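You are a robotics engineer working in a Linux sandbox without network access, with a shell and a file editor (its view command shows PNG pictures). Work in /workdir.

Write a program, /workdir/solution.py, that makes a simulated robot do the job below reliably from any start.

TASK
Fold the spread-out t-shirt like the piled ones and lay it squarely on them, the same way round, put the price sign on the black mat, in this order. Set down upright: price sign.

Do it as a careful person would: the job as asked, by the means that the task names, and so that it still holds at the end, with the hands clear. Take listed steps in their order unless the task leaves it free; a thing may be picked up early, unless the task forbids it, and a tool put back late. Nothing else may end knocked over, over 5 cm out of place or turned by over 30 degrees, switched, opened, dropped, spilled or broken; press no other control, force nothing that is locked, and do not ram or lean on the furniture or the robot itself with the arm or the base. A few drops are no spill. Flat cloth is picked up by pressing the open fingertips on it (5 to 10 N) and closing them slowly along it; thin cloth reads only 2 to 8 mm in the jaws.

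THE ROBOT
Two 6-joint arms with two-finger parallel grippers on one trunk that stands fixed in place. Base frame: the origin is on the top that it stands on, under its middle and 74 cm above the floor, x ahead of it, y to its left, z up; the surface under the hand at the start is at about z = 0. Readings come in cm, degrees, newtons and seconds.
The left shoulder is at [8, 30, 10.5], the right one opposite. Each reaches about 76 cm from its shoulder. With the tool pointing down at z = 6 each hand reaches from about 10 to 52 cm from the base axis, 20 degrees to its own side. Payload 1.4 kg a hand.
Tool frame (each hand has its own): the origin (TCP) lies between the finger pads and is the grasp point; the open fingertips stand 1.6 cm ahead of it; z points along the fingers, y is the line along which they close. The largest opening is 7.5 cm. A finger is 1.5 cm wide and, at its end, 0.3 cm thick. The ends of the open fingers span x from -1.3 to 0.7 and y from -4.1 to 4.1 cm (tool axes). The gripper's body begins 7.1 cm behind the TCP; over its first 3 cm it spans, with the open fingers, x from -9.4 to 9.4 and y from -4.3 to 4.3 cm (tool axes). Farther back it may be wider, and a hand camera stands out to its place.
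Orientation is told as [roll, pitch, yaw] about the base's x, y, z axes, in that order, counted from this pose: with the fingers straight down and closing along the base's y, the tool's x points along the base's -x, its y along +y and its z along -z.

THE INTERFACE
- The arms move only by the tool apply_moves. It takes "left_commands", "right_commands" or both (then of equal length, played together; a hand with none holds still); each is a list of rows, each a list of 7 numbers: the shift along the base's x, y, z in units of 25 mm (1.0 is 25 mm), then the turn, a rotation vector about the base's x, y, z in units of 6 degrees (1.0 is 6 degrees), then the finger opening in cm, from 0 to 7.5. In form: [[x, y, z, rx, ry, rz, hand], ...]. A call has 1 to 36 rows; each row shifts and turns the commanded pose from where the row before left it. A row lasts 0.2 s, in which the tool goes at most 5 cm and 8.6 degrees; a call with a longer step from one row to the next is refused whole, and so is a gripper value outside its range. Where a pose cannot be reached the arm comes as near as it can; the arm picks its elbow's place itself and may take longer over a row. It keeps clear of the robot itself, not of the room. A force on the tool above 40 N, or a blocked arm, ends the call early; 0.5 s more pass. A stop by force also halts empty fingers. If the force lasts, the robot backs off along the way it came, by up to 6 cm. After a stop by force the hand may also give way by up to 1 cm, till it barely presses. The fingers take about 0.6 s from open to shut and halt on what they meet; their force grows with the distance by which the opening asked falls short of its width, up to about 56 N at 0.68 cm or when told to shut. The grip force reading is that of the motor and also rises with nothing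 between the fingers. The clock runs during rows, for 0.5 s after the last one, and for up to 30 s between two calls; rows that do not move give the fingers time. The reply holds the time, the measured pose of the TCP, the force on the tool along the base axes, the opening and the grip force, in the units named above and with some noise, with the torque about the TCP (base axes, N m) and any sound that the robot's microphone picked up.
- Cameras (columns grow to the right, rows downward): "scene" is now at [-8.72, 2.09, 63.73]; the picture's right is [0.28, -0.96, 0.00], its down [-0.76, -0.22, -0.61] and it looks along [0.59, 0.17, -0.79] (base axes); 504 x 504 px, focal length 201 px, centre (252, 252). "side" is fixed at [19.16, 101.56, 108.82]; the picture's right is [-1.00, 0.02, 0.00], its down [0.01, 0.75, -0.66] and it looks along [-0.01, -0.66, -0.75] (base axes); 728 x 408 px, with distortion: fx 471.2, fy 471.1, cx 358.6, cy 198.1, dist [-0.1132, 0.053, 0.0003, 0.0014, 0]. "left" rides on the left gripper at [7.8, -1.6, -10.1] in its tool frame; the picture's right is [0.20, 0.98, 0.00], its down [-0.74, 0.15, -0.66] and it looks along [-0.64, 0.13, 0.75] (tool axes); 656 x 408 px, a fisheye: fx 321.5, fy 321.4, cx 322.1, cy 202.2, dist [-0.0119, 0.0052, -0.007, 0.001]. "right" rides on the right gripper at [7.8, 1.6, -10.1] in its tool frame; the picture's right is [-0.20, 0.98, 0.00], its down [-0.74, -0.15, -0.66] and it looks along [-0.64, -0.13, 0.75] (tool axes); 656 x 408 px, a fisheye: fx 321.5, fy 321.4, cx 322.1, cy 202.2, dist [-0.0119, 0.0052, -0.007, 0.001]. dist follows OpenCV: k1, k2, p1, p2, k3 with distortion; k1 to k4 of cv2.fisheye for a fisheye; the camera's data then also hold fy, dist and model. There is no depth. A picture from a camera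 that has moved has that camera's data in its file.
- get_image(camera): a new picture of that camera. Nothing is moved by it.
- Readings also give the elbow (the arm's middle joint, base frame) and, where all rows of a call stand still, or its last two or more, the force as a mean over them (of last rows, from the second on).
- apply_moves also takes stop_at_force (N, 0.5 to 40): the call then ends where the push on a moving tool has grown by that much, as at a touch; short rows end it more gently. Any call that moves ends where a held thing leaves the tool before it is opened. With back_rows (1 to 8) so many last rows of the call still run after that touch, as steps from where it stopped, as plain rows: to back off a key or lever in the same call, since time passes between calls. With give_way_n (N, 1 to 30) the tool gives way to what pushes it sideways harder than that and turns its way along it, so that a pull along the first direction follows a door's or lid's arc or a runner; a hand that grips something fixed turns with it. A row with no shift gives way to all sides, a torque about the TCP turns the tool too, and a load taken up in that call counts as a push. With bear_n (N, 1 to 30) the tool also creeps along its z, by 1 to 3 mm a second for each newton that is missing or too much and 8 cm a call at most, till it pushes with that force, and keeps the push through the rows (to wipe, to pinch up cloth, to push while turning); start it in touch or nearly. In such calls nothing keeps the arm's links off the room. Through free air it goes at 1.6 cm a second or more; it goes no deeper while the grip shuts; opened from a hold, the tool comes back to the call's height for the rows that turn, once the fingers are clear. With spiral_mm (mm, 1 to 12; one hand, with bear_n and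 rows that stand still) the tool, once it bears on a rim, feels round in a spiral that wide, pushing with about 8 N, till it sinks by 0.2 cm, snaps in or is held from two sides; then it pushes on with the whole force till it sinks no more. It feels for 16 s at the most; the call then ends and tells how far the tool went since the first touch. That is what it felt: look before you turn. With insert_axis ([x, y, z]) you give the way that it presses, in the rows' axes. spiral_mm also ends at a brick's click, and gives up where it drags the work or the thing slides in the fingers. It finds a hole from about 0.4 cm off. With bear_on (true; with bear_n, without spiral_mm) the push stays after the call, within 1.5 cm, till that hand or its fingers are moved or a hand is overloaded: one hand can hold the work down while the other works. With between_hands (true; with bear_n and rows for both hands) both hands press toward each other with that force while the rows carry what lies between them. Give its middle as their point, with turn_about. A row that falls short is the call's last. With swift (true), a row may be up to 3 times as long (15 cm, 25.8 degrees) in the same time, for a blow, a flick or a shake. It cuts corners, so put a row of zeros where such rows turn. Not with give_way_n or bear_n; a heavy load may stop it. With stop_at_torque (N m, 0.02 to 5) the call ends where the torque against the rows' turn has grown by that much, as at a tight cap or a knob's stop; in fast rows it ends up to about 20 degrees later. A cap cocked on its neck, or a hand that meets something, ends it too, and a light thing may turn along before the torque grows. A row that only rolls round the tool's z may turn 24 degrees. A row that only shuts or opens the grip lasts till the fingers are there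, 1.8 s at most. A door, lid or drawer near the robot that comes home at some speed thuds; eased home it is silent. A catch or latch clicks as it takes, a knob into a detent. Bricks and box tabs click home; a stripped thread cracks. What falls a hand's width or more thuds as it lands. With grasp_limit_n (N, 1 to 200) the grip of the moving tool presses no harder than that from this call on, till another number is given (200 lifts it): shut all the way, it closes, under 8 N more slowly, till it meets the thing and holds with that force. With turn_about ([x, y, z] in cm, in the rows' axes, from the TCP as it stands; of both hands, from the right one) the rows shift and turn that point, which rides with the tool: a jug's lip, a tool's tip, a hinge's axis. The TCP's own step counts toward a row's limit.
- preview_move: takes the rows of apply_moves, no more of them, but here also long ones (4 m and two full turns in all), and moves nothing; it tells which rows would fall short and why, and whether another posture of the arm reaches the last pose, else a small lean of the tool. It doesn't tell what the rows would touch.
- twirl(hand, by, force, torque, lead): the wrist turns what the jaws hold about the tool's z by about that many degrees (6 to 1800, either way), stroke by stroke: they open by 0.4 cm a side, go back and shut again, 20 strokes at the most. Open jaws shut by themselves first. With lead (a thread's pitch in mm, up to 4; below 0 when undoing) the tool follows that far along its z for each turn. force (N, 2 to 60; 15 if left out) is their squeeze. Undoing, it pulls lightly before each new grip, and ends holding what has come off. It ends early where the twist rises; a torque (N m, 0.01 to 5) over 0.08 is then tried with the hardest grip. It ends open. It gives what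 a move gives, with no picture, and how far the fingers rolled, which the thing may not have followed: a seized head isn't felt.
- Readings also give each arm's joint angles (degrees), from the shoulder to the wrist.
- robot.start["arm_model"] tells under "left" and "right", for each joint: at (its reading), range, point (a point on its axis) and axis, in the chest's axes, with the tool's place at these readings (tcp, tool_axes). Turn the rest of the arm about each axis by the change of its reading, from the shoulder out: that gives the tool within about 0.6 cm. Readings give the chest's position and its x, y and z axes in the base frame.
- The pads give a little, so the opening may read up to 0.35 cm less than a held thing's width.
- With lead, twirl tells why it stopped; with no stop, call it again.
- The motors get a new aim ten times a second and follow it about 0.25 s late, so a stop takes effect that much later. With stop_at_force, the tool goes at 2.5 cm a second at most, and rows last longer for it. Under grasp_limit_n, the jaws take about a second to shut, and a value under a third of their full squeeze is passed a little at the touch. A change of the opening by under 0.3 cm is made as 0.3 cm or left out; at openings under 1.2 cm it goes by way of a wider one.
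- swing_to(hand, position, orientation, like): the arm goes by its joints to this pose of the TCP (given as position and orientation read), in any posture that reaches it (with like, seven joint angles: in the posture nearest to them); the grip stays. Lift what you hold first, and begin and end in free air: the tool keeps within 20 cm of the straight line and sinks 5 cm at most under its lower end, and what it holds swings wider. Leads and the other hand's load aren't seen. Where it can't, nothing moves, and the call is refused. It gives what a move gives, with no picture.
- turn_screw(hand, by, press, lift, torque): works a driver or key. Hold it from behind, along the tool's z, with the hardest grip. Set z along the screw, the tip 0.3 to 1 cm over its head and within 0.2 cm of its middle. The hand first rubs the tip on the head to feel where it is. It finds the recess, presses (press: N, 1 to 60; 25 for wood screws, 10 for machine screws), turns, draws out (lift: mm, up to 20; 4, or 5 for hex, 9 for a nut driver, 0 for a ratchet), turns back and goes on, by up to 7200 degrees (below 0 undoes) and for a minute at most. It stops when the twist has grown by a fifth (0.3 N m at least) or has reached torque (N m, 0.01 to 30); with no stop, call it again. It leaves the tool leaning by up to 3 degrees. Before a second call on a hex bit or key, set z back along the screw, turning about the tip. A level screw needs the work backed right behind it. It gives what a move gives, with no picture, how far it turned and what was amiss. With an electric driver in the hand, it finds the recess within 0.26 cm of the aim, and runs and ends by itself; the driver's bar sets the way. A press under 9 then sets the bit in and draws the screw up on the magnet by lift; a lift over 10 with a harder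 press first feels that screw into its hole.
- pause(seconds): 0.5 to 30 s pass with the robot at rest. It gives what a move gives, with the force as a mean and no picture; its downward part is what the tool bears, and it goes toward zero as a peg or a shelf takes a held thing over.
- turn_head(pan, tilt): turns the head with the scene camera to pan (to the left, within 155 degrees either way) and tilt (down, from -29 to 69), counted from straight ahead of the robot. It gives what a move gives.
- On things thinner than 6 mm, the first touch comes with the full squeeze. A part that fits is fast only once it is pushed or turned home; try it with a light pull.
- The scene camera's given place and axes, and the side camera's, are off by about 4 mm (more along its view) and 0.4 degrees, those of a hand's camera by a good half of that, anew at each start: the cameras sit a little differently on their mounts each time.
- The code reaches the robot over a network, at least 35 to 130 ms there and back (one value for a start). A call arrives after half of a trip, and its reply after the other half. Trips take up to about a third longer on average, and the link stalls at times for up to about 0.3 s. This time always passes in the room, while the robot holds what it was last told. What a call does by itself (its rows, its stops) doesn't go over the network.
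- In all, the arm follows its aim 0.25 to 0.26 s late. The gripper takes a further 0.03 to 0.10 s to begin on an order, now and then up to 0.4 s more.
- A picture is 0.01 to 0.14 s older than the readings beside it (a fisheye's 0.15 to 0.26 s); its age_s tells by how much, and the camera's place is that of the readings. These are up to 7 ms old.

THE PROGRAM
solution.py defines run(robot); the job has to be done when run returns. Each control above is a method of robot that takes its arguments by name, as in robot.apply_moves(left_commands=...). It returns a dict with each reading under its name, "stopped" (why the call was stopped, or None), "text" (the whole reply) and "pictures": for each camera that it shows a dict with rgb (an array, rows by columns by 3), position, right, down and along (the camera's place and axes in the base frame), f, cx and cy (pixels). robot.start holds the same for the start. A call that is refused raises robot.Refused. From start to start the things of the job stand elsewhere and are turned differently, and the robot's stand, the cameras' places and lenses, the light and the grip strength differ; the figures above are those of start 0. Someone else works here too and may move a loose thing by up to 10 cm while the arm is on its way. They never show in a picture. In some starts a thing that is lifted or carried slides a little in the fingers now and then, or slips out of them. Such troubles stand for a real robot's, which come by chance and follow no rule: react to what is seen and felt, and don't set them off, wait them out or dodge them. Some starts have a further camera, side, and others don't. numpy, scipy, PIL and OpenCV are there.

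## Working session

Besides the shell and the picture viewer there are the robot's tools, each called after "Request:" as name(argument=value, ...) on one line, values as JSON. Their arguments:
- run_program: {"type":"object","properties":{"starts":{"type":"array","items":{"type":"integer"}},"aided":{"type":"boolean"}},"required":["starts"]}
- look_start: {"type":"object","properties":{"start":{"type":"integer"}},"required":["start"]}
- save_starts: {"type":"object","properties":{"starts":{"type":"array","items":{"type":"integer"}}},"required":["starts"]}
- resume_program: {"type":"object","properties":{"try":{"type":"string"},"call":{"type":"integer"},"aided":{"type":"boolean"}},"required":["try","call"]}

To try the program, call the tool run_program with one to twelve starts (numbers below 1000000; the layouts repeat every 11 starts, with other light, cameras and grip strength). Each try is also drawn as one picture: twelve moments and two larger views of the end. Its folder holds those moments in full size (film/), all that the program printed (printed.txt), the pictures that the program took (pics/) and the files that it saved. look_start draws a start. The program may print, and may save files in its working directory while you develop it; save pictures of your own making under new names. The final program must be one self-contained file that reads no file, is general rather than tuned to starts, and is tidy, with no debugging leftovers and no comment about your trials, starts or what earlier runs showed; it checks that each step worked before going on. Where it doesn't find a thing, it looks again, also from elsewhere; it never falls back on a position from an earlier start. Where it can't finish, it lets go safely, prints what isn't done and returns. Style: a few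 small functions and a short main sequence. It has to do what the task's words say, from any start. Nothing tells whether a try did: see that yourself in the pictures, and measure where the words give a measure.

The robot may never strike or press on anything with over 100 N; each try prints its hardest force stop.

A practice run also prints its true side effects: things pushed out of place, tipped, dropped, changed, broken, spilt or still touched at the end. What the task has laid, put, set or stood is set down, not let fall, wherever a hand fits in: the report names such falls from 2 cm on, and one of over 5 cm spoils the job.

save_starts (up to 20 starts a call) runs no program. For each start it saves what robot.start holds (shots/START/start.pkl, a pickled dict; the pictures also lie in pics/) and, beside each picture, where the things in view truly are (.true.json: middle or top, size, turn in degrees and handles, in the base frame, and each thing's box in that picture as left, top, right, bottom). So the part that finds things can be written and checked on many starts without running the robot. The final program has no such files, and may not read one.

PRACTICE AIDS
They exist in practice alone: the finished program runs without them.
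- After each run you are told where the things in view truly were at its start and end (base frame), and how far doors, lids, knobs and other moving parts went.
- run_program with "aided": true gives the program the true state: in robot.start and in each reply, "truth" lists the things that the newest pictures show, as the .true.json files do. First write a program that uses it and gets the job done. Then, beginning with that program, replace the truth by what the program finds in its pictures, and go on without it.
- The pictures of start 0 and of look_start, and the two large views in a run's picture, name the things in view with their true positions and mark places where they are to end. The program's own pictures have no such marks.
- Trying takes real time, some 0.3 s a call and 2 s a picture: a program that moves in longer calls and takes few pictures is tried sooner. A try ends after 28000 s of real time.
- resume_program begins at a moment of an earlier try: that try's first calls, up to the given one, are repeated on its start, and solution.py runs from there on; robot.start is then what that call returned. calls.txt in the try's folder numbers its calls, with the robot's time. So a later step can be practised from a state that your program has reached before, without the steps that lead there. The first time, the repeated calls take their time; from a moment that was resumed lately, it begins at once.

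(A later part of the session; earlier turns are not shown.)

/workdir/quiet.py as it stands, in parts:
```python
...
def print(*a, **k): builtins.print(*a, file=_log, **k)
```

Request:
run_program(starts=[12,13,14,15,16,17,7,19,20,21,22,4], aided=true)

```text
start 12: the program ran to its end; ended at 440 s after 239 calls; force stops 0; side effects: none; picture: runs/034_start12/film.png
truly, at the start (base frame, cm): red t-shirt middle [29.6, 3.5, 0.2], its own corners (two of the hem, then the upper outer ends) [[55.4, -8.7, 0.2], [49.3, 24.1, 0.2], [13.7, 26.2, 0.2], [22.9, -23.4, 0.3]], the middle of its top edge [9.7, -0.2, 0.2], 100% lying open; price sign middle [5.8, -14.6, 3.0], turned 131.0 degrees; black mat top [21.0, 47.0, 0.2], turned 90.0 degrees; folded red t-shirt middle [44.2, 52.2, 3.1], turned 91.0 degrees; folded red t-shirt middle [43.1, 52.9, 1.0], turned 89.0 degrees
truly, at the end (base frame, cm): red t-shirt middle [42.3, 52.9, 5.3], its own corners (two of the hem, then the upper outer ends) [[31.0, 48.4, 4.4], [34.6, 59.0, 4.5], [36.5, 50.0, 5.2], [39.6, 57.1, 6.1]], the middle of its top edge [31.0, 54.1, 4.3], 29% lying open; price sign middle [20.8, 46.7, 3.2], turned -89.0 degrees; black mat top [21.0, 47.0, 0.2], turned 90.0 degrees; folded red t-shirt middle [41.6, 51.6, 3.1], turned 90.0 degrees; folded red t-shirt middle [40.4, 51.6, 1.0], turned 88.0 degrees

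start 13: the program ran to its end; ended at 178 s after 83 calls; force stops 0; side effects: none; picture: runs/034_start13/film.png
truly, at the start (base frame, cm): red t-shirt middle [31.8, 7.8, 0.2], its own corners (two of the hem, then the upper outer ends) [[55.8, -7.6, 0.2], [54.0, 25.6, 0.2], [19.0, 32.4, 0.3], [21.6, -18.0, 0.3]], the middle of its top edge [11.5, 6.7, 0.2], 100% lying open; price sign middle [10.7, -14.0, 3.0], turned -60.0 degrees; black mat top [21.0, 47.0, 0.2], turned 90.0 degrees; folded red t-shirt middle [44.2, 52.2, 3.1], turned 91.0 degrees; folded red t-shirt middle [43.1, 52.9, 1.0], turned 89.0 degrees
truly, at the end (base frame, cm): red t-shirt middle [30.3, 6.6, 0.5], its own corners (two of the hem, then the upper outer ends) [[48.1, 23.4, 0.2], [29.3, 32.5, 1.2], [6.8, 5.7, 0.1], [25.4, -0.9, 0.1]], the middle of its top edge [22.7, -11.8, 1.1], 75% lying open; price sign middle [9.6, 55.7, 3.0], turned 80.0 degrees; black mat top [21.0, 47.0, 0.2], turned 90.0 degrees; folded red t-shirt middle [44.2, 52.2, 3.1], turned 91.0 degrees; folded red t-shirt middle [43.1, 52.9, 1.0], turned 89.0 degrees

start 14: the program ran to its end; ended at 391 s after 198 calls; force stops 0; side effects: none; picture: runs/034_start14/film.png
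truly, at the start (base frame, cm): red t-shirt middle [35.4, 11.7, 0.2], its own corners (two of the hem, then the upper outer ends) [[59.7, -3.3, 0.2], [57.3, 29.9, 0.2], [22.2, 36.0, 0.3], [25.8, -14.3, 0.3]], the middle of its top edge [15.2, 10.2, 0.2], 100% lying open; price sign middle [2.1, -13.1, 3.0], turned -128.0 degrees; black mat top [21.0, 47.0, 0.2], turned 90.0 degrees; folded red t-shirt middle [44.2, 52.2, 3.1], turned 91.0 degrees; folded red t-shirt middle [43.1, 52.9, 1.0], turned 89.0 degrees
truly, at the end (base frame, cm): red t-shirt middle [43.4, 52.7, 5.3], its own corners (two of the hem, then the upper outer ends) [[33.5, 48.9, 4.8], [34.7, 58.2, 5.1], [38.5, 49.2, 5.3], [39.5, 58.3, 5.1]], the middle of its top edge [31.8, 52.5, 4.3], 29% lying open; price sign middle [20.7, 46.1, 3.2], turned 90.0 degrees; black mat top [21.0, 47.0, 0.2], turned 90.0 degrees; folded red t-shirt middle [42.4, 52.1, 3.1], turned 88.0 degrees; folded red t-shirt middle [41.4, 52.1, 1.0], turned 88.0 degrees

start 15: the program ran to its end; ended at 426 s after 217 calls; force stops 0; side effects: none; picture: runs/034_start15/film.png
truly, at the start (base frame, cm): red t-shirt middle [33.3, 11.3, 0.2], its own corners (two of the hem, then the upper outer ends) [[58.1, -2.8, 0.2], [54.6, 30.3, 0.2], [19.2, 35.2, 0.3], [24.5, -15.0, 0.3]], the middle of its top edge [13.1, 9.2, 0.2], 100% lying open; price sign middle [7.7, -9.5, 3.0], turned -133.0 degrees; black mat top [21.0, 47.0, 0.2], turned 90.0 degrees; folded red t-shirt middle [44.2, 52.2, 3.1], turned 91.0 degrees; folded red t-shirt middle [43.1, 52.9, 1.0], turned 89.0 degrees
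truly, at the end (base frame, cm): red t-shirt middle [43.3, 52.8, 5.2], its own corners (two of the hem, then the upper outer ends) [[34.3, 47.9, 5.0], [34.6, 57.6, 5.1], [38.7, 49.3, 5.3], [40.9, 56.0, 5.0]], the middle of its top edge [31.6, 54.0, 4.3], 31% lying open; price sign middle [20.5, 48.2, 3.2], turned 90.0 degrees; black mat top [21.0, 47.0, 0.2], turned 90.0 degrees; folded red t-shirt middle [42.8, 52.3, 3.1], turned 86.0 degrees; folded red t-shirt middle [41.4, 52.1, 1.0], turned 88.0 degrees

start 16: the program ran to its end; ended at 243 s after 121 calls; force stops 0; side effects: tee pile was pushed out of place; festival tee is still touched; picture: runs/034_start16/film.png
truly, at the start (base frame, cm): red t-shirt middle [31.8, 12.5, 0.2], its own corners (two of the hem, then the upper outer ends) [[55.5, -3.4, 0.2], [54.4, 29.8, 0.2], [19.5, 37.3, 0.3], [21.1, -13.1, 0.3]], the middle of its top edge [11.5, 11.8, 0.2], 100% lying open; price sign middle [1.6, -12.9, 3.0], turned -110.0 degrees; black mat top [21.0, 47.0, 0.2], turned 90.0 degrees; folded red t-shirt middle [44.2, 52.2, 3.1], turned 91.0 degrees; folded red t-shirt middle [43.1, 52.9, 1.0], turned 89.0 degrees
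truly, at the end (base frame, cm): red t-shirt middle [22.9, 12.5, 1.5], its own corners (two of the hem, then the upper outer ends) [[29.9, 7.5, 0.2], [30.4, 15.4, 0.1], [17.3, 8.8, 0.5], [20.2, 13.7, 0.1]], the middle of its top edge [9.8, 15.4, 0.2], 29% lying open; price sign middle [1.6, -12.9, 3.0], turned -110.0 degrees; black mat top [21.0, 47.0, 0.2], turned 90.0 degrees

start 17: the program ran to its end; ended at 427 s after 241 calls; force stops 0; side effects: none; picture: runs/034_start17/film.png
truly, at the start (base frame, cm): red t-shirt middle [34.2, 5.0, 0.2], its own corners (two of the hem, then the upper outer ends) [[57.8, -11.1, 0.2], [56.9, 22.2, 0.2], [22.1, 29.9, 0.3], [23.4, -20.5, 0.3]], the middle of its top edge [13.9, 4.5, 0.2], 100% lying open; price sign middle [1.7, -17.4, 3.0], turned -119.0 degrees; black mat top [21.0, 47.0, 0.2], turned 90.0 degrees; folded red t-shirt middle [44.2, 52.2, 3.1], turned 91.0 degrees; folded red t-shirt middle [43.1, 52.9, 1.0], turned 89.0 degrees
truly, at the end (base frame, cm): red t-shirt middle [43.1, 52.3, 5.3], its own corners (two of the hem, then the upper outer ends) [[32.7, 49.5, 4.7], [34.9, 57.8, 5.1], [40.0, 51.1, 5.1], [41.1, 56.0, 5.0]], the middle of its top edge [31.4, 54.1, 4.4], 28% lying open; price sign middle [19.9, 45.6, 3.2], turned 89.0 degrees; black mat top [21.0, 47.0, 0.2], turned 90.0 degrees; folded red t-shirt middle [42.0, 51.7, 3.1], turned 88.0 degrees; folded red t-shirt middle [41.1, 51.7, 1.0], turned 88.0 degrees

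start 7: the program ran to its end; ended at 433 s after 295 calls; force stops 0; side effects: none; picture: runs/034_start7/film.png
truly, at the start (base frame, cm): red t-shirt middle [30.3, 8.9, 0.2], its own corners (two of the hem, then the upper outer ends) [[53.7, -7.5, 0.2], [53.3, 25.8, 0.2], [18.9, 33.9, 0.2], [19.1, -16.4, 0.3]], the middle of its top edge [10.1, 8.7, 0.2], 100% lying open; price sign middle [2.7, -16.4, 3.0], turned 53.0 degrees; black mat top [21.0, 47.0, 0.2], turned 90.0 degrees; folded red t-shirt middle [44.2, 52.2, 3.1], turned 91.0 degrees; folded red t-shirt middle [43.1, 52.9, 1.0], turned 89.0 degrees
truly, at the end (base frame, cm): red t-shirt middle [43.7, 53.8, 5.3], its own corners (two of the hem, then the upper outer ends) [[33.3, 49.2, 4.8], [36.0, 58.9, 5.1], [37.4, 50.8, 5.1], [41.7, 56.0, 4.7]], the middle of its top edge [32.5, 55.6, 3.3], 29% lying open; price sign middle [20.2, 46.9, 3.2], turned -91.0 degrees; black mat top [21.0, 47.0, 0.2], turned 90.0 degrees; folded red t-shirt middle [42.8, 52.8, 1.0], turned 86.0 degrees; folded red t-shirt middle [44.6, 52.7, 3.1], turned 83.0 degrees

start 19: the program ran to its end; ended at 307 s after 141 calls; force stops 0; side effects: tee pile was pushed out of place; picture: runs/034_start19/film.png
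truly, at the start (base frame, cm): red t-shirt middle [31.0, 8.1, 0.2], its own corners (two of the hem, then the upper outer ends) [[56.4, -4.9, 0.2], [51.4, 28.0, 0.2], [15.9, 31.4, 0.3], [23.4, -18.5, 0.3]], the middle of its top edge [10.9, 5.1, 0.2], 100% lying open; price sign middle [10.0, -11.1, 3.0], turned 103.0 degrees; black mat top [21.0, 47.0, 0.2], turned 90.0 degrees; folded red t-shirt middle [44.2, 52.2, 3.1], turned 91.0 degrees; folded red t-shirt middle [43.1, 52.9, 1.0], turned 89.0 degrees
truly, at the end (base frame, cm): red t-shirt middle [24.0, 10.5, 1.4], its own corners (two of the hem, then the upper outer ends) [[31.7, 5.0, 0.2], [30.7, 14.4, 0.1], [17.3, 6.8, 0.5], [21.7, 15.4, 0.1]], the middle of its top edge [11.0, 11.3, 0.2], 28% lying open; price sign middle [10.5, 55.9, 3.0], turned -100.0 degrees; black mat top [21.0, 47.0, 0.2], turned 90.0 degrees

start 20: the program ran to its end; ended at 433 s after 262 calls; force stops 0; side effects: none; picture: runs/034_start20/film.png
truly, at the start (base frame, cm): red t-shirt middle [35.3, 10.4, 0.2], its own corners (two of the hem, then the upper outer ends) [[58.7, -5.9, 0.2], [58.1, 27.4, 0.2], [23.4, 35.4, 0.3], [24.3, -15.0, 0.3]], the middle of its top edge [15.0, 10.0, 0.2], 100% lying open; price sign middle [4.0, -15.4, 3.0], turned -16.0 degrees; black mat top [21.0, 47.0, 0.2], turned 90.0 degrees; folded red t-shirt middle [44.2, 52.2, 3.1], turned 91.0 degrees; folded red t-shirt middle [43.1, 52.9, 1.0], turned 89.0 degrees
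truly, at the end (base frame, cm): red t-shirt middle [43.3, 53.5, 5.2], its own corners (two of the hem, then the upper outer ends) [[33.6, 47.8, 5.0], [35.3, 59.7, 5.1], [37.9, 50.0, 5.1], [40.9, 55.5, 4.7]], the middle of its top edge [31.4, 54.3, 4.3], 31% lying open; price sign middle [21.5, 46.9, 3.2], turned 91.0 degrees; black mat top [21.0, 47.0, 0.2], turned 90.0 degrees; folded red t-shirt middle [42.6, 53.0, 3.1], turned 86.0 degrees; folded red t-shirt middle [41.6, 52.7, 1.0], turned 88.0 degrees

start 21: the program ran to its end; ended at 382 s after 208 calls; force stops 0; side effects: none; picture: runs/034_start21/film.png
truly, at the start (base frame, cm): red t-shirt middle [34.0, 10.3, 0.2], its own corners (two of the hem, then the upper outer ends) [[58.8, -3.8, 0.2], [55.3, 29.3, 0.2], [19.9, 34.2, 0.3], [25.2, -16.0, 0.3]], the middle of its top edge [13.8, 8.2, 0.2], 100% lying open; price sign middle [0.3, -15.2, 3.0], turned 38.0 degrees; black mat top [21.0, 47.0, 0.2], turned 90.0 degrees; folded red t-shirt middle [44.2, 52.2, 3.1], turned 91.0 degrees; folded red t-shirt middle [43.1, 52.9, 1.0], turned 89.0 degrees
truly, at the end (base frame, cm): red t-shirt middle [43.9, 53.4, 5.3], its own corners (two of the hem, then the upper outer ends) [[33.4, 46.9, 5.1], [34.9, 58.9, 5.1], [39.5, 51.0, 5.0], [42.4, 54.8, 4.8]], the middle of its top edge [32.7, 52.5, 4.5], 29% lying open; price sign middle [20.5, 46.5, 3.2], turned -90.0 degrees; black mat top [21.0, 47.0, 0.2], turned 90.0 degrees; folded red t-shirt middle [43.1, 51.9, 3.1], turned 88.0 degrees; folded red t-shirt middle [42.1, 52.0, 1.0], turned 88.0 degrees

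start 22: the program ran to its end; ended at 426 s after 226 calls; force stops 0; side effects: none; picture: runs/034_start22/film.png
truly, at the start (base frame, cm): red t-shirt middle [34.5, 12.1, 0.2], its own corners (two of the hem, then the upper outer ends) [[59.9, -0.9, 0.2], [54.9, 32.0, 0.2], [19.4, 35.4, 0.3], [26.9, -14.5, 0.3]], the middle of its top edge [14.4, 9.1, 0.2], 100% lying open; price sign middle [16.4, -16.8, 3.0], turned 103.0 degrees; black mat top [21.0, 47.0, 0.2], turned 90.0 degrees; folded red t-shirt middle [44.2, 52.2, 3.1], turned 91.0 degrees; folded red t-shirt middle [43.1, 52.9, 1.0], turned 89.0 degrees
truly, at the end (base frame, cm): red t-shirt middle [44.4, 53.7, 5.1], its own corners (two of the hem, then the upper outer ends) [[34.5, 48.3, 5.0], [36.3, 61.3, 4.9], [40.4, 50.8, 5.1], [42.6, 55.5, 4.7]], the middle of its top edge [32.6, 55.8, 4.3], 31% lying open; price sign middle [20.4, 48.2, 3.2], turned -89.0 degrees; black mat top [21.0, 47.0, 0.2], turned 90.0 degrees; folded red t-shirt middle [43.0, 52.2, 3.1], turned 87.0 degrees; folded red t-shirt middle [42.2, 52.4, 1.0], turned 87.0 degrees

start 4: the program ran to its end; ended at 244 s after 103 calls; force stops 0; side effects: none; picture: runs/034_start4/film.png
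truly, at the start (base frame, cm): red t-shirt middle [33.3, 11.3, 0.2], its own corners (two of the hem, then the upper outer ends) [[58.1, -2.8, 0.2], [54.6, 30.3, 0.2], [19.2, 35.2, 0.3], [24.5, -15.0, 0.3]], the middle of its top edge [13.1, 9.2, 0.2], 100% lying open; price sign middle [7.7, -9.5, 3.0], turned -133.0 degrees; black mat top [21.0, 47.0, 0.2], turned 90.0 degrees; folded red t-shirt middle [44.2, 52.2, 3.1], turned 91.0 degrees; folded red t-shirt middle [43.1, 52.9, 1.0], turned 89.0 degrees
truly, at the end (base frame, cm): red t-shirt middle [29.2, 10.5, 0.7], its own corners (two of the hem, then the upper outer ends) [[51.0, 3.3, 0.2], [51.3, 13.1, 0.1], [17.4, 7.5, 0.5], [20.6, 15.1, 0.1]], the middle of its top edge [10.4, 12.1, 0.2], 51% lying open; price sign middle [9.2, 55.3, 3.0], turned 80.0 degrees; black mat top [21.0, 47.0, 0.2], turned 90.0 degrees; folded red t-shirt middle [44.2, 52.2, 3.1], turned 91.0 degrees; folded red t-shirt middle [43.1, 52.9, 1.0], turned 89.0 degrees
```

```bash
cd /workdir; for s in 13 16 19 4; do echo "== $s"; grep -E "CAL" runs/034_start$s/log.txt; tail -28 runs/034_start$s/log.txt | grep -v "T price\|T fold" | cut -c1-190; done
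```

```text
== 13
  CAL left [ 3.7 -1.9  0.2  0.  -0.7] [ 0.5 -0.4  0.6] 0.8911647814124121
  CAL right [-0.5 -0.3 -1.   0.1  0.7] [ 0.2 -0.9  0.4] 0.9430740037950665
#62 106s draw_back<slide<bring |l [25.2 24.6  9.5] k-5 t5 F[-1 -2 -2] g5.96 |r [ 30.7 -12.5  10. ] k0 t2 F[4 2 2] g5.99
#63 110s rest<look<look |l [14.9 57.1 14.9] k0 t1 F[-2 -6 -4] g5.96 |r [ 19.3 -55.4  15.2] k-0 t3 F[-3  6 -4] g5.99
#66 pic scene
    T shirt [[47.4, -15.1, 0.2], [56.8, 19.2, 0.2], [27.9, 35.5, 0.3], [4.1, 9.9, 0.1]] 1.0 own [[56.8, 19.2, 0.2], [27.9, 35.5, 0.3], [4.1, 9.9, 0.1], [47.4, -15.1, 0.2]] neck [21.3, -10.4,
  SEEN the shirt <[31.8  8. ] a=60.9 43.5x32.5>
#67 116s pinch<tuck_side |l [48.9 19.6 12.3] k-6 t6 F[-9  1 -4] g5.96 |r [ 30.2 -12.2  12. ] k1 t1 F[-5 -3 -3] g5.99
#68 117s pinch<tuck_side |l [48.8 19.6  4.4] k-1 t1 F[0 0 2] g4.44 |r [ 30.1 -12.1   4.2] k1 t1 F[0 0 1] g4.51
#69 118s pinch<tuck_side |l [49.3 19.6  1. ] k-1 t1 F[-1 -1  3] g4.44 |r [ 31.2 -11.4   0.9] k1 t1 F[0 1 3] g4.51
#70 129s pinch<tuck_side |l [49.9 19.2  0.7] k-3 t3 F[-2  0  8] g0.30 |r [ 31.8 -11.5   0.5] k-0 t1 F[0 2 9] g0.33
#71 132s tuck_side |l [37.5 26.3 15.8] k-8 t8 F[ 3 -2  1] g0.30 |r [18.8 -4.9 16.6] k-6 t11 F[ 1 -1 -3] g0.33
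#72 135s tuck_side |l [49.7 19.1  1.2] k-1 t2 F[-10   2   2] g0.30 |r [ 31.9 -12.4   1.6] k-1 t2 F[-1  1  2] g0.33
#73 136s let_go<tuck_side |l [51.7 18.8  7.1] k-4 t4 F[2 0 0] g2.48 |r [ 33.1 -13.3   8.1] k0 t0 F[ 1  1 -2] g2.55
#74 140s rest<look<look |l [15.3 57.8 13.1] k-0 t1 F[2 6 3] g2.48 |r [ 19.2 -55.3  14.5] k-0 t2 F[-2  6 -4] g2.55
#77 pic scene
    T shirt [[28.0, -16.3, 0.5], [52.2, 20.9, 1.2], [30.2, 33.0, 0.4], [6.0, 7.1, 0.1]] 2.0 own [[48.1, 23.7, 0.2], [30.2, 33.0, 0.4], [6.0, 7.1, 0.1], [25.9, -1.3, 0.1]] neck [23.9, -12.5, 
  SEEN the shirt <[30.9  7.6] a=61.0 43.2x25.2>
#78 147s pinch<tuck_side |l [34.7 26.3 10.5] k0 t1 F[4 1 1] g2.48 |r [17.3 -5.9 11.6] k1 t1 F[-2 -5 -3] g2.55
#79 148s pinch<tuck_side |l [34.3 26.3  2.7] k0 t1 F[0 0 2] g4.48 |r [17.2 -5.8  3.7] k1 t1 F[0 0 2] g4.55
#80 149s pinch<tuck_side |l [35.5 26.4  0.8] k-0 t1 F[-1  0  4] g4.48 |r [17.6 -5.   0.9] k1 t1 F[ 0 -1  2] g4.55
Stopped: the controller broke the call off; the robot may have moved. Not done: fold the shirt, lay it on the pile, put the sign on the mat.
#81 174s let_go |l [36.4 25.8  7.9] k-3 t3 F[ 1  0 -3] g7.44 |r [17.9 -4.6  7.7] k1 t1 F[ 0  0 -3] g7.51
#82 178s rest |l [15.4 56.8 14.2] k-2 t2 F[-1 -7 -3] g7.44 |r [ 19.1 -55.2  15.1] k0 t3 F[-2  6 -4] g7.51
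== 16
  CAL left [ 1.4 -1.1 -1.6  0.   0.1] [-1.2 -0.8  0.4] 0.8768821966341895
  CAL right [ 2.7  1.9  1.2 -0.   1.4] [ 0.4 -1.8  0.2] 0.9720133667502089
#95 189s touch<push<fetch_pile |l [43.1 65.9  1.6] k-3 t21 F[1 2 2] g7.49
#96 191s touch<push<fetch_pile |l [43.1 66.   1. ] k-3 t21 F[6 5 7] g7.49
#97 192s touch<push<fetch_pile |l [43.1 66.1  1.1] k-3 t21 F[4 3 5] g7.49
#98 193s push<fetch_pile |l [42.4 64.3  0.9] k-1 t17 F[-10  -7  -1] g7.49
#99 194s push<fetch_pile |l [42.7 62.9  0.8] k-1 t15 F[2 6 3] g7.50
#100 196s push<fetch_pile |l [43.2 59.4  0.8] k-3 t9 F[ 4 12  4] g7.49
#101 197s push<fetch_pile |l [43.1 51.6  0.7] k-2 t5 F[4 8 2] g7.49
#102 198s push<fetch_pile |l [43.1 49.7  0.6] k-2 t4 F[6 8 5] g7.49
#103 199s push<fetch_pile |l [43.5 45.4  0.6] k-2 t4 F[5 8 5] g7.49
#104 200s push<fetch_pile |l [43.9 41.9  0.5] k-2 t4 F[5 6 4] g7.49
#105 201s push<fetch_pile |l [44.5 37.9  0.5] k-2 t4 F[5 6 4] g7.49
#106 202s push<fetch_pile |l [45.1 33.2  0.5] k-2 t4 F[6 2 2] g7.49
#107 203s push<fetch_pile |l [45.4 29.   0.5] k-1 t2 F[-3  1  0] g7.49
#108 204s push<fetch_pile |l [45.8 26.4  0.6] k-1 t2 F[-6  1  0] g7.49
#109 206s push<fetch_pile |l [46.5 22.2  0.6] k-1 t2 F[-8  0  0] g7.49
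#110 207s push<fetch_pile |l [46.8 18.2  0.6] k-1 t2 F[-8  2  0] g7.49
#111 208s push<fetch_pile |l [47.3 21.6 13. ] k-7 t7 F[-2  0 -3] g7.49
#112 212s rest<look<look |l [15.3 58.  14.5] k-0 t4 F[2 6 2] g7.49 |r [ 19.9 -56.3  13.6] k-0 t0 F[-1  0 -1] g2.52
#115 pic scene
    T shirt [[31.6, 1.9, 1.2], [32.4, 21.0, 0.2], [12.1, 22.5, 1.6], [11.3, 4.2, 0.2]] 4.7 own [[31.9, 7.0, 0.2], [32.2, 15.7, 0.2], [18.9, 8.2, 0.5], [21.7, 13.2, 0.1]] neck [10.4, 13.9, 0.
  SEEN the pile <[46.6  8.1] a=-4.2 20.9x17.2>
#116 220s pinch<pinch_across<stack |l [30.9 18.3 11.5] k-1 t30 F[5 0 3] g7.49 |r [29.3  2.2 11.2] k-0 t17 F[-4 -5 -1] g2.52
#117 221s pinch<pinch_across<stack |l [30.5 18.   5.1] k-1 t31 F[0 2 2] g4.49 |r [29.5  2.6  4.6] k-0 t17 F[0 0 2] g4.52
#118 222s pinch<pinch_across<stack |l [31.4 17.6  2.4] k0 t31 F[0 2 2] g4.49 |r [29.6  3.5  2.5] k-1 t18 F[ 1 -1  2] g4.52
Stopped: the controller broke the call off; the robot may have moved. Not done: lay it on the pile, put the sign on the mat.
#119 238s let_go |l [31.8 17.1  9. ] k1 t32 F[ 1  1 -3] g7.46 |r [29.9  4.8  8.7] k-0 t20 F[ 1  1 -2] g7.46
#120 243s rest |l [14.7 57.1 14.2] k0 t4 F[-2 -6 -2] g7.46 |r [ 20.2 -55.8  14. ] k-0 t2 F[-3  3 -2] g7.46
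== 19
  CAL left [ 2.7  2.5 -1.  -0.   1. ] [-0.8  0.2  0.4] 0.9021642454788023
  CAL right [-1.  -0.   1.2  0.5  0.9] [ 0.9 -0.6  0.4] 0.9603846153846154
#115 250s touch<push<fetch_pile |l [43.5 66.5  1.3] k-2 t19 F[3 2 3] g7.50
#116 252s touch<push<fetch_pile |l [43.5 66.5  1. ] k-2 t20 F[6 6 7] g7.50
#117 254s touch<push<fetch_pile |l [43.5 66.5  1. ] k-2 t20 F[6 4 6] g7.50
#118 255s push<fetch_pile |l [42.9 64.9  1. ] k-1 t16 F[-5 -4  0] g7.50
#119 256s push<fetch_pile |l [43.  62.8  1. ] k-0 t12 F[-1  1  2] g7.50
#120 257s push<fetch_pile |l [43.1 60.2  0.7] k-1 t6 F[4 8 2] g7.50
#121 258s push<fetch_pile |l [43.2 52.3  0.6] k-1 t3 F[6 7 4] g7.50
#122 259s push<fetch_pile |l [43.3 50.5  0.6] k-1 t3 F[5 8 4] g7.50
#123 260s push<fetch_pile |l [43.7 45.7  0.5] k-1 t3 F[7 6 3] g7.50
#124 261s push<fetch_pile |l [44.3 42.2  0.5] k-1 t3 F[7 6 4] g7.50
#125 262s push<fetch_pile |l [44.5 38.1  0.4] k-1 t2 F[6 5 4] g7.50
#126 263s push<fetch_pile |l [45.  34.1  0.5] k-1 t2 F[5 3 0] g7.50
#127 264s push<fetch_pile |l [45.5 29.7  0.5] k-1 t1 F[-4  0 -1] g7.50
#128 265s push<fetch_pile |l [46.  26.3  0.7] k-1 t1 F[-6  1  0] g7.50
#129 266s push<fetch_pile |l [46.6 22.3  0.9] k-1 t1 F[-6  2 -1] g7.50
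#130 267s push<fetch_pile |l [47.  18.7  1. ] k-1 t2 F[-6  3  0] g7.50
#131 269s push<fetch_pile |l [47.4 22.2 13.1] k-6 t6 F[ 4 -1  2] g7.50
#132 272s rest<look<look |l [15.5 58.1 14.9] k-0 t3 F[2 5 2] g7.50 |r [ 19.2 -55.4  13.3] k-0 t0 F[0 0 0] g2.55
#135 pic scene
    T shirt [[11.7, 2.6, 0.1], [32.7, 0.0, 1.2], [31.8, 20.2, 0.7], [13.3, 20.3, 0.1]] 4.3 own [[33.3, 4.9, 0.2], [32.0, 14.7, 0.1], [17.6, 6.4, 0.5], [22.3, 15.1, 0.1]] neck [11.0, 10.8, 0.
  SEEN the pile <[47.6  8.4] a=-0.0 21.6x17.2>
#136 280s pinch<pinch_across<stack |l [31.6 17.3 11.7] k-2 t31 F[4 0 2] g7.50 |r [29.6  1.7 10.8] k0 t17 F[-3 -4 -1] g2.55
#137 281s pinch<pinch_across<stack |l [30.9 17.   5.4] k-1 t31 F[1 1 2] g4.51 |r [29.7  2.   4.3] k0 t17 F[0 1 2] g4.56
#138 282s pinch<pinch_across<stack |l [31.7 16.6  2.6] k-0 t31 F[0 0 4] g4.51 |r [30.4  2.8  2.8] k-1 t19 F[0 0 4] g4.56
Stopped: the controller broke the call off; the robot may have moved. Not done: lay it on the pile, put the sign on the mat.
#139 301s let_go |l [32.3 15.8  9.3] k1 t34 F[ 1  0 -3] g7.50 |r [30.9  3.6  8.9] k-1 t21 F[ 1  0 -2] g7.50
#140 307s rest |l [15.2 56.8 15. ] k1 t4 F[-2 -5 -4] g7.50 |r [ 19.6 -55.   13.5] k-1 t2 F[-2  2 -2] g7.50
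== 4
  CAL left [-1.7 -0.3 -2.4 -0.2 -0.5] [-0.7  0.3  0.2] 0.8955597248280175
  CAL right [3.  1.8 7.3 0.2 2.8] [ 4.  -1.1 -0.4] 1.0
#82 174s tuck_side |l [46.2 21.3 17.2] k-22 t22 F[-8  0 -4] g0.27 |r [ 29.2 -11.1  16.5] k-20 t20 F[ 0  1 -3] g0.39
#83 177s tuck_side |l [34.4 27.2  1.1] k-14 t14 F[ 4 -1  1] g0.27 |r [17.7 -5.4  1.9] k-15 t15 F[0 0 2] g0.39
#84 179s let_go<tuck_side |l [33.6 28.2  8.4] k-15 t15 F[ 1 -2 -3] g2.50 |r [16.3 -4.8  8.5] k-15 t15 F[ 1  1 -2] g2.50
#85 183s rest<look<look |l [15.1 57.  14.4] k-1 t4 F[-2 -6 -4] g2.50 |r [ 19.4 -55.6  14.7] k-0 t0 F[-2  5 -4] g2.50
#88 pic scene
    T shirt [[32.0, -14.8, 0.3], [51.2, 21.8, 1.0], [33.5, 30.2, 1.1], [15.5, -6.7, 2.0]] 2.2 own [[46.4, 24.5, 0.2], [38.8, 27.4, 0.1], [30.3, -6.8, 0.5], [24.9, -0.6, 0.1]] neck [23.5, -11
  SEEN the shirt <[32.7  6.7] a=63.8 42.6x18.2>
#89 193s slide<bring |l [39.  21.   1.2] k1 t1 F[0 0 2] g6.01 |r [26.3 -6.8  1.4] k1 t24 F[ 0 -1  1] g5.97
#90 194s touch<slide<bring |l [39.9 21.   0.5] k-1 t1 F[1 0 6] g6.01 |r [26.9 -6.   0.8] k-1 t24 F[ 1 -1  6] g5.97
#91 196s touch<slide<bring |l [39.9 21.   0.5] k-1 t1 F[0 0 7] g6.01 |r [26.9 -6.   0.8] k-1 t24 F[ 0 -1  6] g5.97
#92 199s slide<bring |l [45.5  9.4  0.6] k0 t1 F[-10   6   3] g6.01 |r [14.1 10.6  1.1] k-1 t27 F[ 0 -5  3] g6.01
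#93 200s draw_back<slide<bring |l [41.6 11.5  8.7] k-1 t5 F[ 7 -3  3] g6.01 |r [13.6  6.5 10.1] k-2 t29 F[2 3 3] g5.97
#94 205s rest<look<look |l [15.2 57.8 13.7] k0 t4 F[1 2 1] g6.01 |r [ 19.5 -55.4  14.6] k-0 t0 F[-2  5 -4] g5.97
#97 pic scene
    T shirt [[51.0, -0.3, 1.1], [50.9, 19.3, 1.2], [10.0, 20.6, 1.8], [9.7, 2.0, 0.3]] 2.1 own [[51.6, 5.2, 0.2], [50.9, 13.4, 0.1], [16.1, 7.1, 0.5], [19.4, 14.7, 0.1]] neck [8.7, 11.1, 0.2
  SEEN the shirt <[29.3 10.3] a=-2.5 42.7x17.9>
#98 213s pinch<pinch_across<tuck_hem |l [31.1 17.7 10.7] k-2 t30 F[4 0 2] g6.01 |r [30.2  2.  11.7] k0 t17 F[-4 -5 -4] g5.97
#99 214s pinch<pinch_across<tuck_hem |l [30.5 17.6  2.7] k-2 t31 F[0 0 3] g5.50 |r [30.3  2.3  4.1] k-0 t17 F[0 1 2] g5.50
#100 215s pinch<pinch_across<tuck_hem |l [31.8 17.1  1.1] k-0 t31 F[0 1 3] g5.50 |r [30.9  3.7  0.9] k-1 t18 F[0 0 2] g5.50
Stopped: the controller broke the call off; the robot may have moved. Not done: fold the shirt, lay it on the pile, put the sign on the mat.
#101 238s let_go |l [33.4 15.9  8.3] k3 t35 F[ 1  0 -3] g7.49 |r [31.9  5.1  7.7] k-2 t21 F[ 1  1 -2] g7.49
#102 244s rest |l [16.2 56.6 14.2] k2 t7 F[-3 -6 -5] g7.49 |r [ 20.1 -55.1  15.2] k-2 t3 F[ 2 -5  1] g7.49
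```

```bash
cd /workdir && for s in 13 16 19 4; do echo "== $s"; tail -5 runs/034_start$s/calls.txt; cat runs/034_start$s/printed.txt | tail -5; ls -l --time-style=full-iso runs/034_start$s/ runs/034_start$s/pics | awk '{print $7,$9}' | tail -7 | tr '\n' ' '; done; grep -l "broke the call" runs/*/log.txt runs/*/printed.txt; python3 - <<'E'
import glob,re
for r in ('033','034'):
  for d in sorted(glob.glob(f'/workdir/runs/{r}_start*')):
    L=[l for l in open(d+'/log.txt') if re.match(r'#\d+ \d+s ',l)]
    o=[]
    for a,b in zip(L,L[1:]):
        if b.split()[2].startswith('pinch'):
            dt=int(b.split()[1][:-1])-int(a.split()[1][:-1])
            if dt>2 and a.split()[2].startswith('pinch'): o.append(dt)
    print(d[-11:],o)
E
```

```text
== 13
78 146.7 s apply_moves
79 147.9 s apply_moves
80 148.9 s apply_moves
81 173.9 s apply_moves
82 178.2 s apply_moves
00:00:00.000000000 067_scene.png 00:00:00.000000000 072_scene.json 00:00:00.000000000 072_scene.png 00:00:00.000000000 084_scene.json 00:00:00.000000000 084_scene.png 00:00:00.000000000 098_scene.json 00:00:00.000000000 098_scene.png == 16
116 219.5 s apply_moves
117 220.8 s apply_moves
118 221.8 s apply_moves
119 237.7 s apply_moves
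120 243.1 s apply_moves
00:00:00.000000000 099_scene.png 00:00:00.000000000 113_scene.json 00:00:00.000000000 113_scene.png 00:00:00.000000000 117_scene.json 00:00:00.000000000 117_scene.png 00:00:00.000000000 142_scene.json 00:00:00.000000000 142_scene.png == 19
136 279.7 s apply_moves
137 280.9 s apply_moves
138 282.0 s apply_moves
139 301.4 s apply_moves
140 306.8 s apply_moves
00:00:00.000000000 119_scene.png 00:00:00.000000000 132_scene.json 00:00:00.000000000 132_scene.png 00:00:00.000000000 136_scene.json 00:00:00.000000000 136_scene.png 00:00:00.000000000 161_scene.json 00:00:00.000000000 161_scene.png == 4
98 212.7 s apply_moves
99 213.9 s apply_moves
100 215.1 s apply_moves
101 238.5 s apply_moves
102 244.0 s apply_moves
00:00:00.000000000 083_scene.png 00:00:00.000000000 097_scene.json 00:00:00.000000000 097_scene.png 00:00:00.000000000 110_scene.json 00:00:00.000000000 110_scene.png 00:00:00.000000000 121_scene.json 00:00:00.000000000 121_scene.png runs/034_start13/log.txt
runs/034_start16/log.txt
runs/034_start19/log.txt
runs/034_start4/log.txt
/033_start0 [9, 4, 10, 8]
/033_start1 [5, 10, 9, 13]
033_start10 [4, 8, 10, 4]
033_start11 [8, 15, 11, 19]
/033_start2 [14, 5, 9, 9]
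/033_start3 [9, 9, 8, 9]
/033_start4 [28, 28, 15, 19]
/033_start5 [10, 10, 25, 10]
/033_start6 [9, 9, 9, 14]
/033_start7 [18, 15]
/033_start8 [15, 8, 12, 24]
/033_start9 [14, 10, 9, 14]
034_start12 [4, 8, 9, 9]
034_start13 [11]
034_start14 [15, 11, 12, 14]
034_start15 [19, 9, 9, 9]
034_start16 [6, 4, 19]
034_start17 [14, 9, 9, 14]
034_start19 [24, 11, 17]
034_start20 [10, 9, 9, 5]
034_start21 [8, 4, 9, 10]
034_start22 [8, 8, 15, 8]
/034_start4 [15, 15]
/034_start7 [9, 10, 25, 15]
```

```bash
cd /workdir && cat > tmp/cu.py <<'E'
import sys,glob,cv2,numpy as np
run=sys.argv[1]; rows=[]
for s in eval(sys.argv[2]):
    d=f'runs/{run}_start{s}'
    ps=[p for p in sorted(glob.glob(d+'/pics/*.png')) if not p.split('/')[-1].startswith('000') and 'scene' not in p]
    n=-1; sel=[]; who=''
    for l in open(d+'/log.txt'):
        if l.startswith('#') and ' pic ' in l and 'scene' not in l:
            n+=1
            if 'close_up' in who: sel.append(ps[n])
        elif l.startswith('#') and ' pic ' not in l: who=l.split()[2]
    r=[cv2.imread(p)[0:300,100:560] for p in sel[:3]]
    for im in r: cv2.putText(im,str(s),(5,20),0,.7,(0,255,255),2)
    rows.append(np.hstack(r))
cv2.imwrite('tmp/z.png',np.vstack(rows))
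E
python3 tmp/cu.py 034 "[12,14,15,17]"
```

```text
(no output)
```

View /workdir/tmp/z.png

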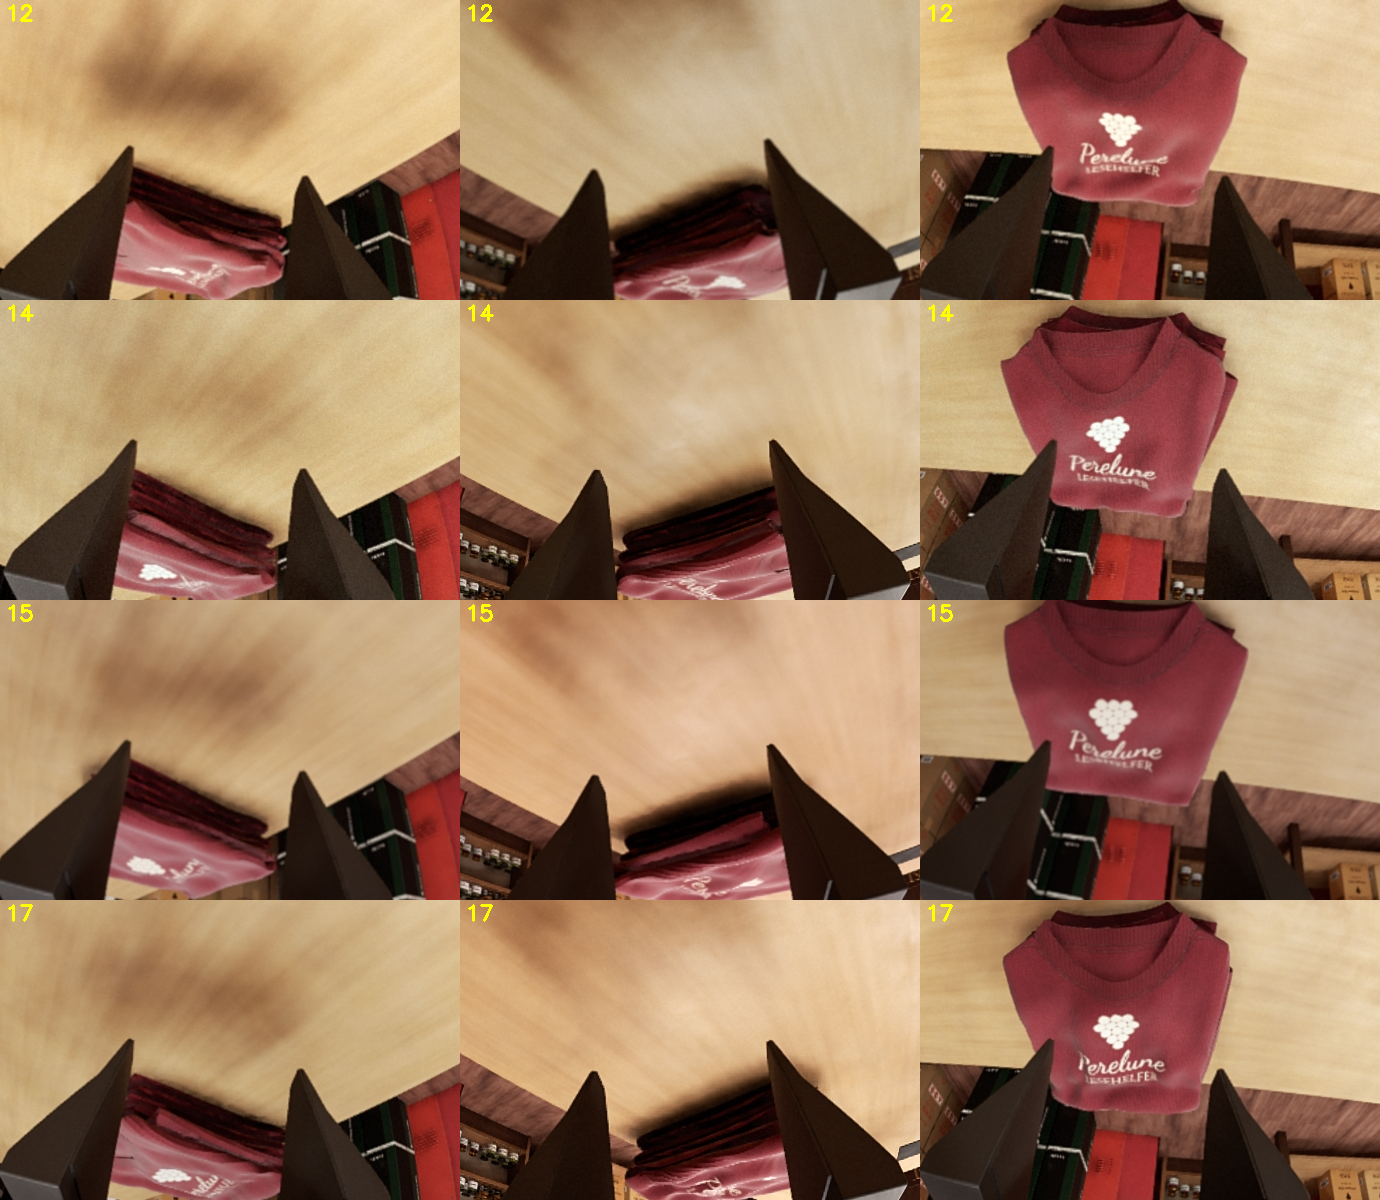

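```bash
cd /workdir && sed -i 's/r=\[cv2.imread(p)\[0:300,100:560\] for p in sel\[:3\]\]/r=[cv2.resize(cv2.imread(p)[130:370,170:470][::-1,::-1],None,fx=1.15,fy=1.15,interpolation=cv2.INTER_CUBIC) for p in sel[:2]]/; s/^cv2.imwrite.*/cv2.imwrite("tmp\/z.png",np.vstack([np.hstack(rows[i:i+2]) for i in range(0,len(rows),2)]))/' tmp/cu.py && python3 tmp/cu.py 034 "[12,14,15,17,7,20,21,22]"; for s in 12 14 15 17 7 20 21 22; do grep -E "T shirt" runs/034_start$s/log.txt | tail -1 | cut -c12-200;  grep -E "T fold" runs/034_start$s/log.txt | tail -2 | tr '\n' ' '; echo; done
```

```text
 [[50.4, 42.5, 5.9], [52.2, 60.2, 5.0], [34.0, 64.3, 3.7], [31.3, 44.5, 6.2]] 7.4 own [[31.0, 48.4, 4.4], [34.6, 59.0, 4.5], [36.5, 50.0, 5.2], [39.6, 57.1, 6.1]] neck [31.0, 54.1, 4.3]
    T folded [41.6, 51.6, 3.1] 90.0 0     T folded [40.4, 51.6, 1.0] 88.0 0 
 [[33.3, 43.2, 5.9], [52.8, 43.6, 6.2], [54.0, 60.2, 5.8], [33.1, 61.6, 5.9]] 7.2 own [[33.5, 48.9, 4.8], [34.7, 58.2, 5.1], [38.5, 49.2, 5.3], [39.5, 58.3, 5.1]] neck [31.8, 52.5, 4.3]
    T folded [42.4, 52.1, 3.1] 88.0 0     T folded [41.4, 52.1, 1.0] 88.0 0 
 [[52.7, 42.7, 6.2], [54.0, 61.1, 6.0], [33.3, 63.7, 5.6], [31.9, 44.4, 5.2]] 7.2 own [[34.3, 47.9, 5.0], [34.6, 57.6, 5.1], [38.7, 49.3, 5.3], [40.9, 56.0, 5.0]] neck [31.6, 54.0, 4.3]
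    T folded [42.8, 52.3, 3.1] 86.0 0     T folded [41.4, 52.1, 1.0] 88.0 0 
 [[50.9, 41.9, 5.9], [53.3, 59.7, 5.6], [33.1, 62.9, 5.2], [31.6, 44.5, 6.3]] 7.4 own [[32.7, 49.5, 4.7], [34.9, 57.8, 5.1], [40.0, 51.1, 5.1], [41.1, 56.0, 5.0]] neck [31.4, 54.1, 4.4]
    T folded [42.0, 51.7, 3.1] 88.0 0     T folded [41.1, 51.7, 1.0] 88.0 0 
 [[51.9, 43.3, 6.2], [54.6, 60.0, 6.4], [34.5, 64.7, 5.3], [33.2, 44.6, 4.6]] 7.5 own [[33.3, 49.2, 4.8], [36.0, 58.9, 5.1], [37.4, 50.8, 5.1], [41.7, 56.0, 4.7]] neck [32.5, 55.6, 3.3]
    T folded [42.8, 52.8, 1.0] 86.0 0     T folded [44.6, 52.7, 3.1] 83.0 0 
 [[52.8, 43.5, 5.3], [53.9, 60.6, 6.5], [33.4, 64.6, 4.9], [32.5, 44.5, 5.6]] 7.6 own [[33.6, 47.8, 5.0], [35.3, 59.7, 5.1], [37.9, 50.0, 5.1], [40.9, 55.5, 4.7]] neck [31.4, 54.3, 4.3]
    T folded [42.6, 53.0, 3.1] 86.0 0     T folded [41.6, 52.7, 1.0] 88.0 0 
 [[34.0, 42.9, 4.2], [53.5, 44.9, 6.8], [54.0, 62.7, 4.1], [33.5, 63.2, 6.1]] 7.6 own [[33.4, 46.9, 5.1], [34.9, 58.9, 5.1], [39.5, 51.0, 5.0], [42.4, 54.8, 4.8]] neck [32.7, 52.5, 4.5]
    T folded [43.1, 51.9, 3.1] 88.0 0     T folded [42.1, 52.0, 1.0] 88.0 0 
 [[52.6, 42.7, 6.3], [55.2, 61.6, 6.4], [35.0, 65.2, 4.5], [32.5, 45.9, 5.5]] 7.1 own [[34.5, 48.3, 5.0], [36.3, 61.3, 4.9], [40.4, 50.8, 5.1], [42.6, 55.5, 4.7]] neck [32.6, 55.8, 4.3]
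    T folded [43.0, 52.2, 3.1] 87.0 0     T folded [42.2, 52.4, 1.0] 87.0 0 
```

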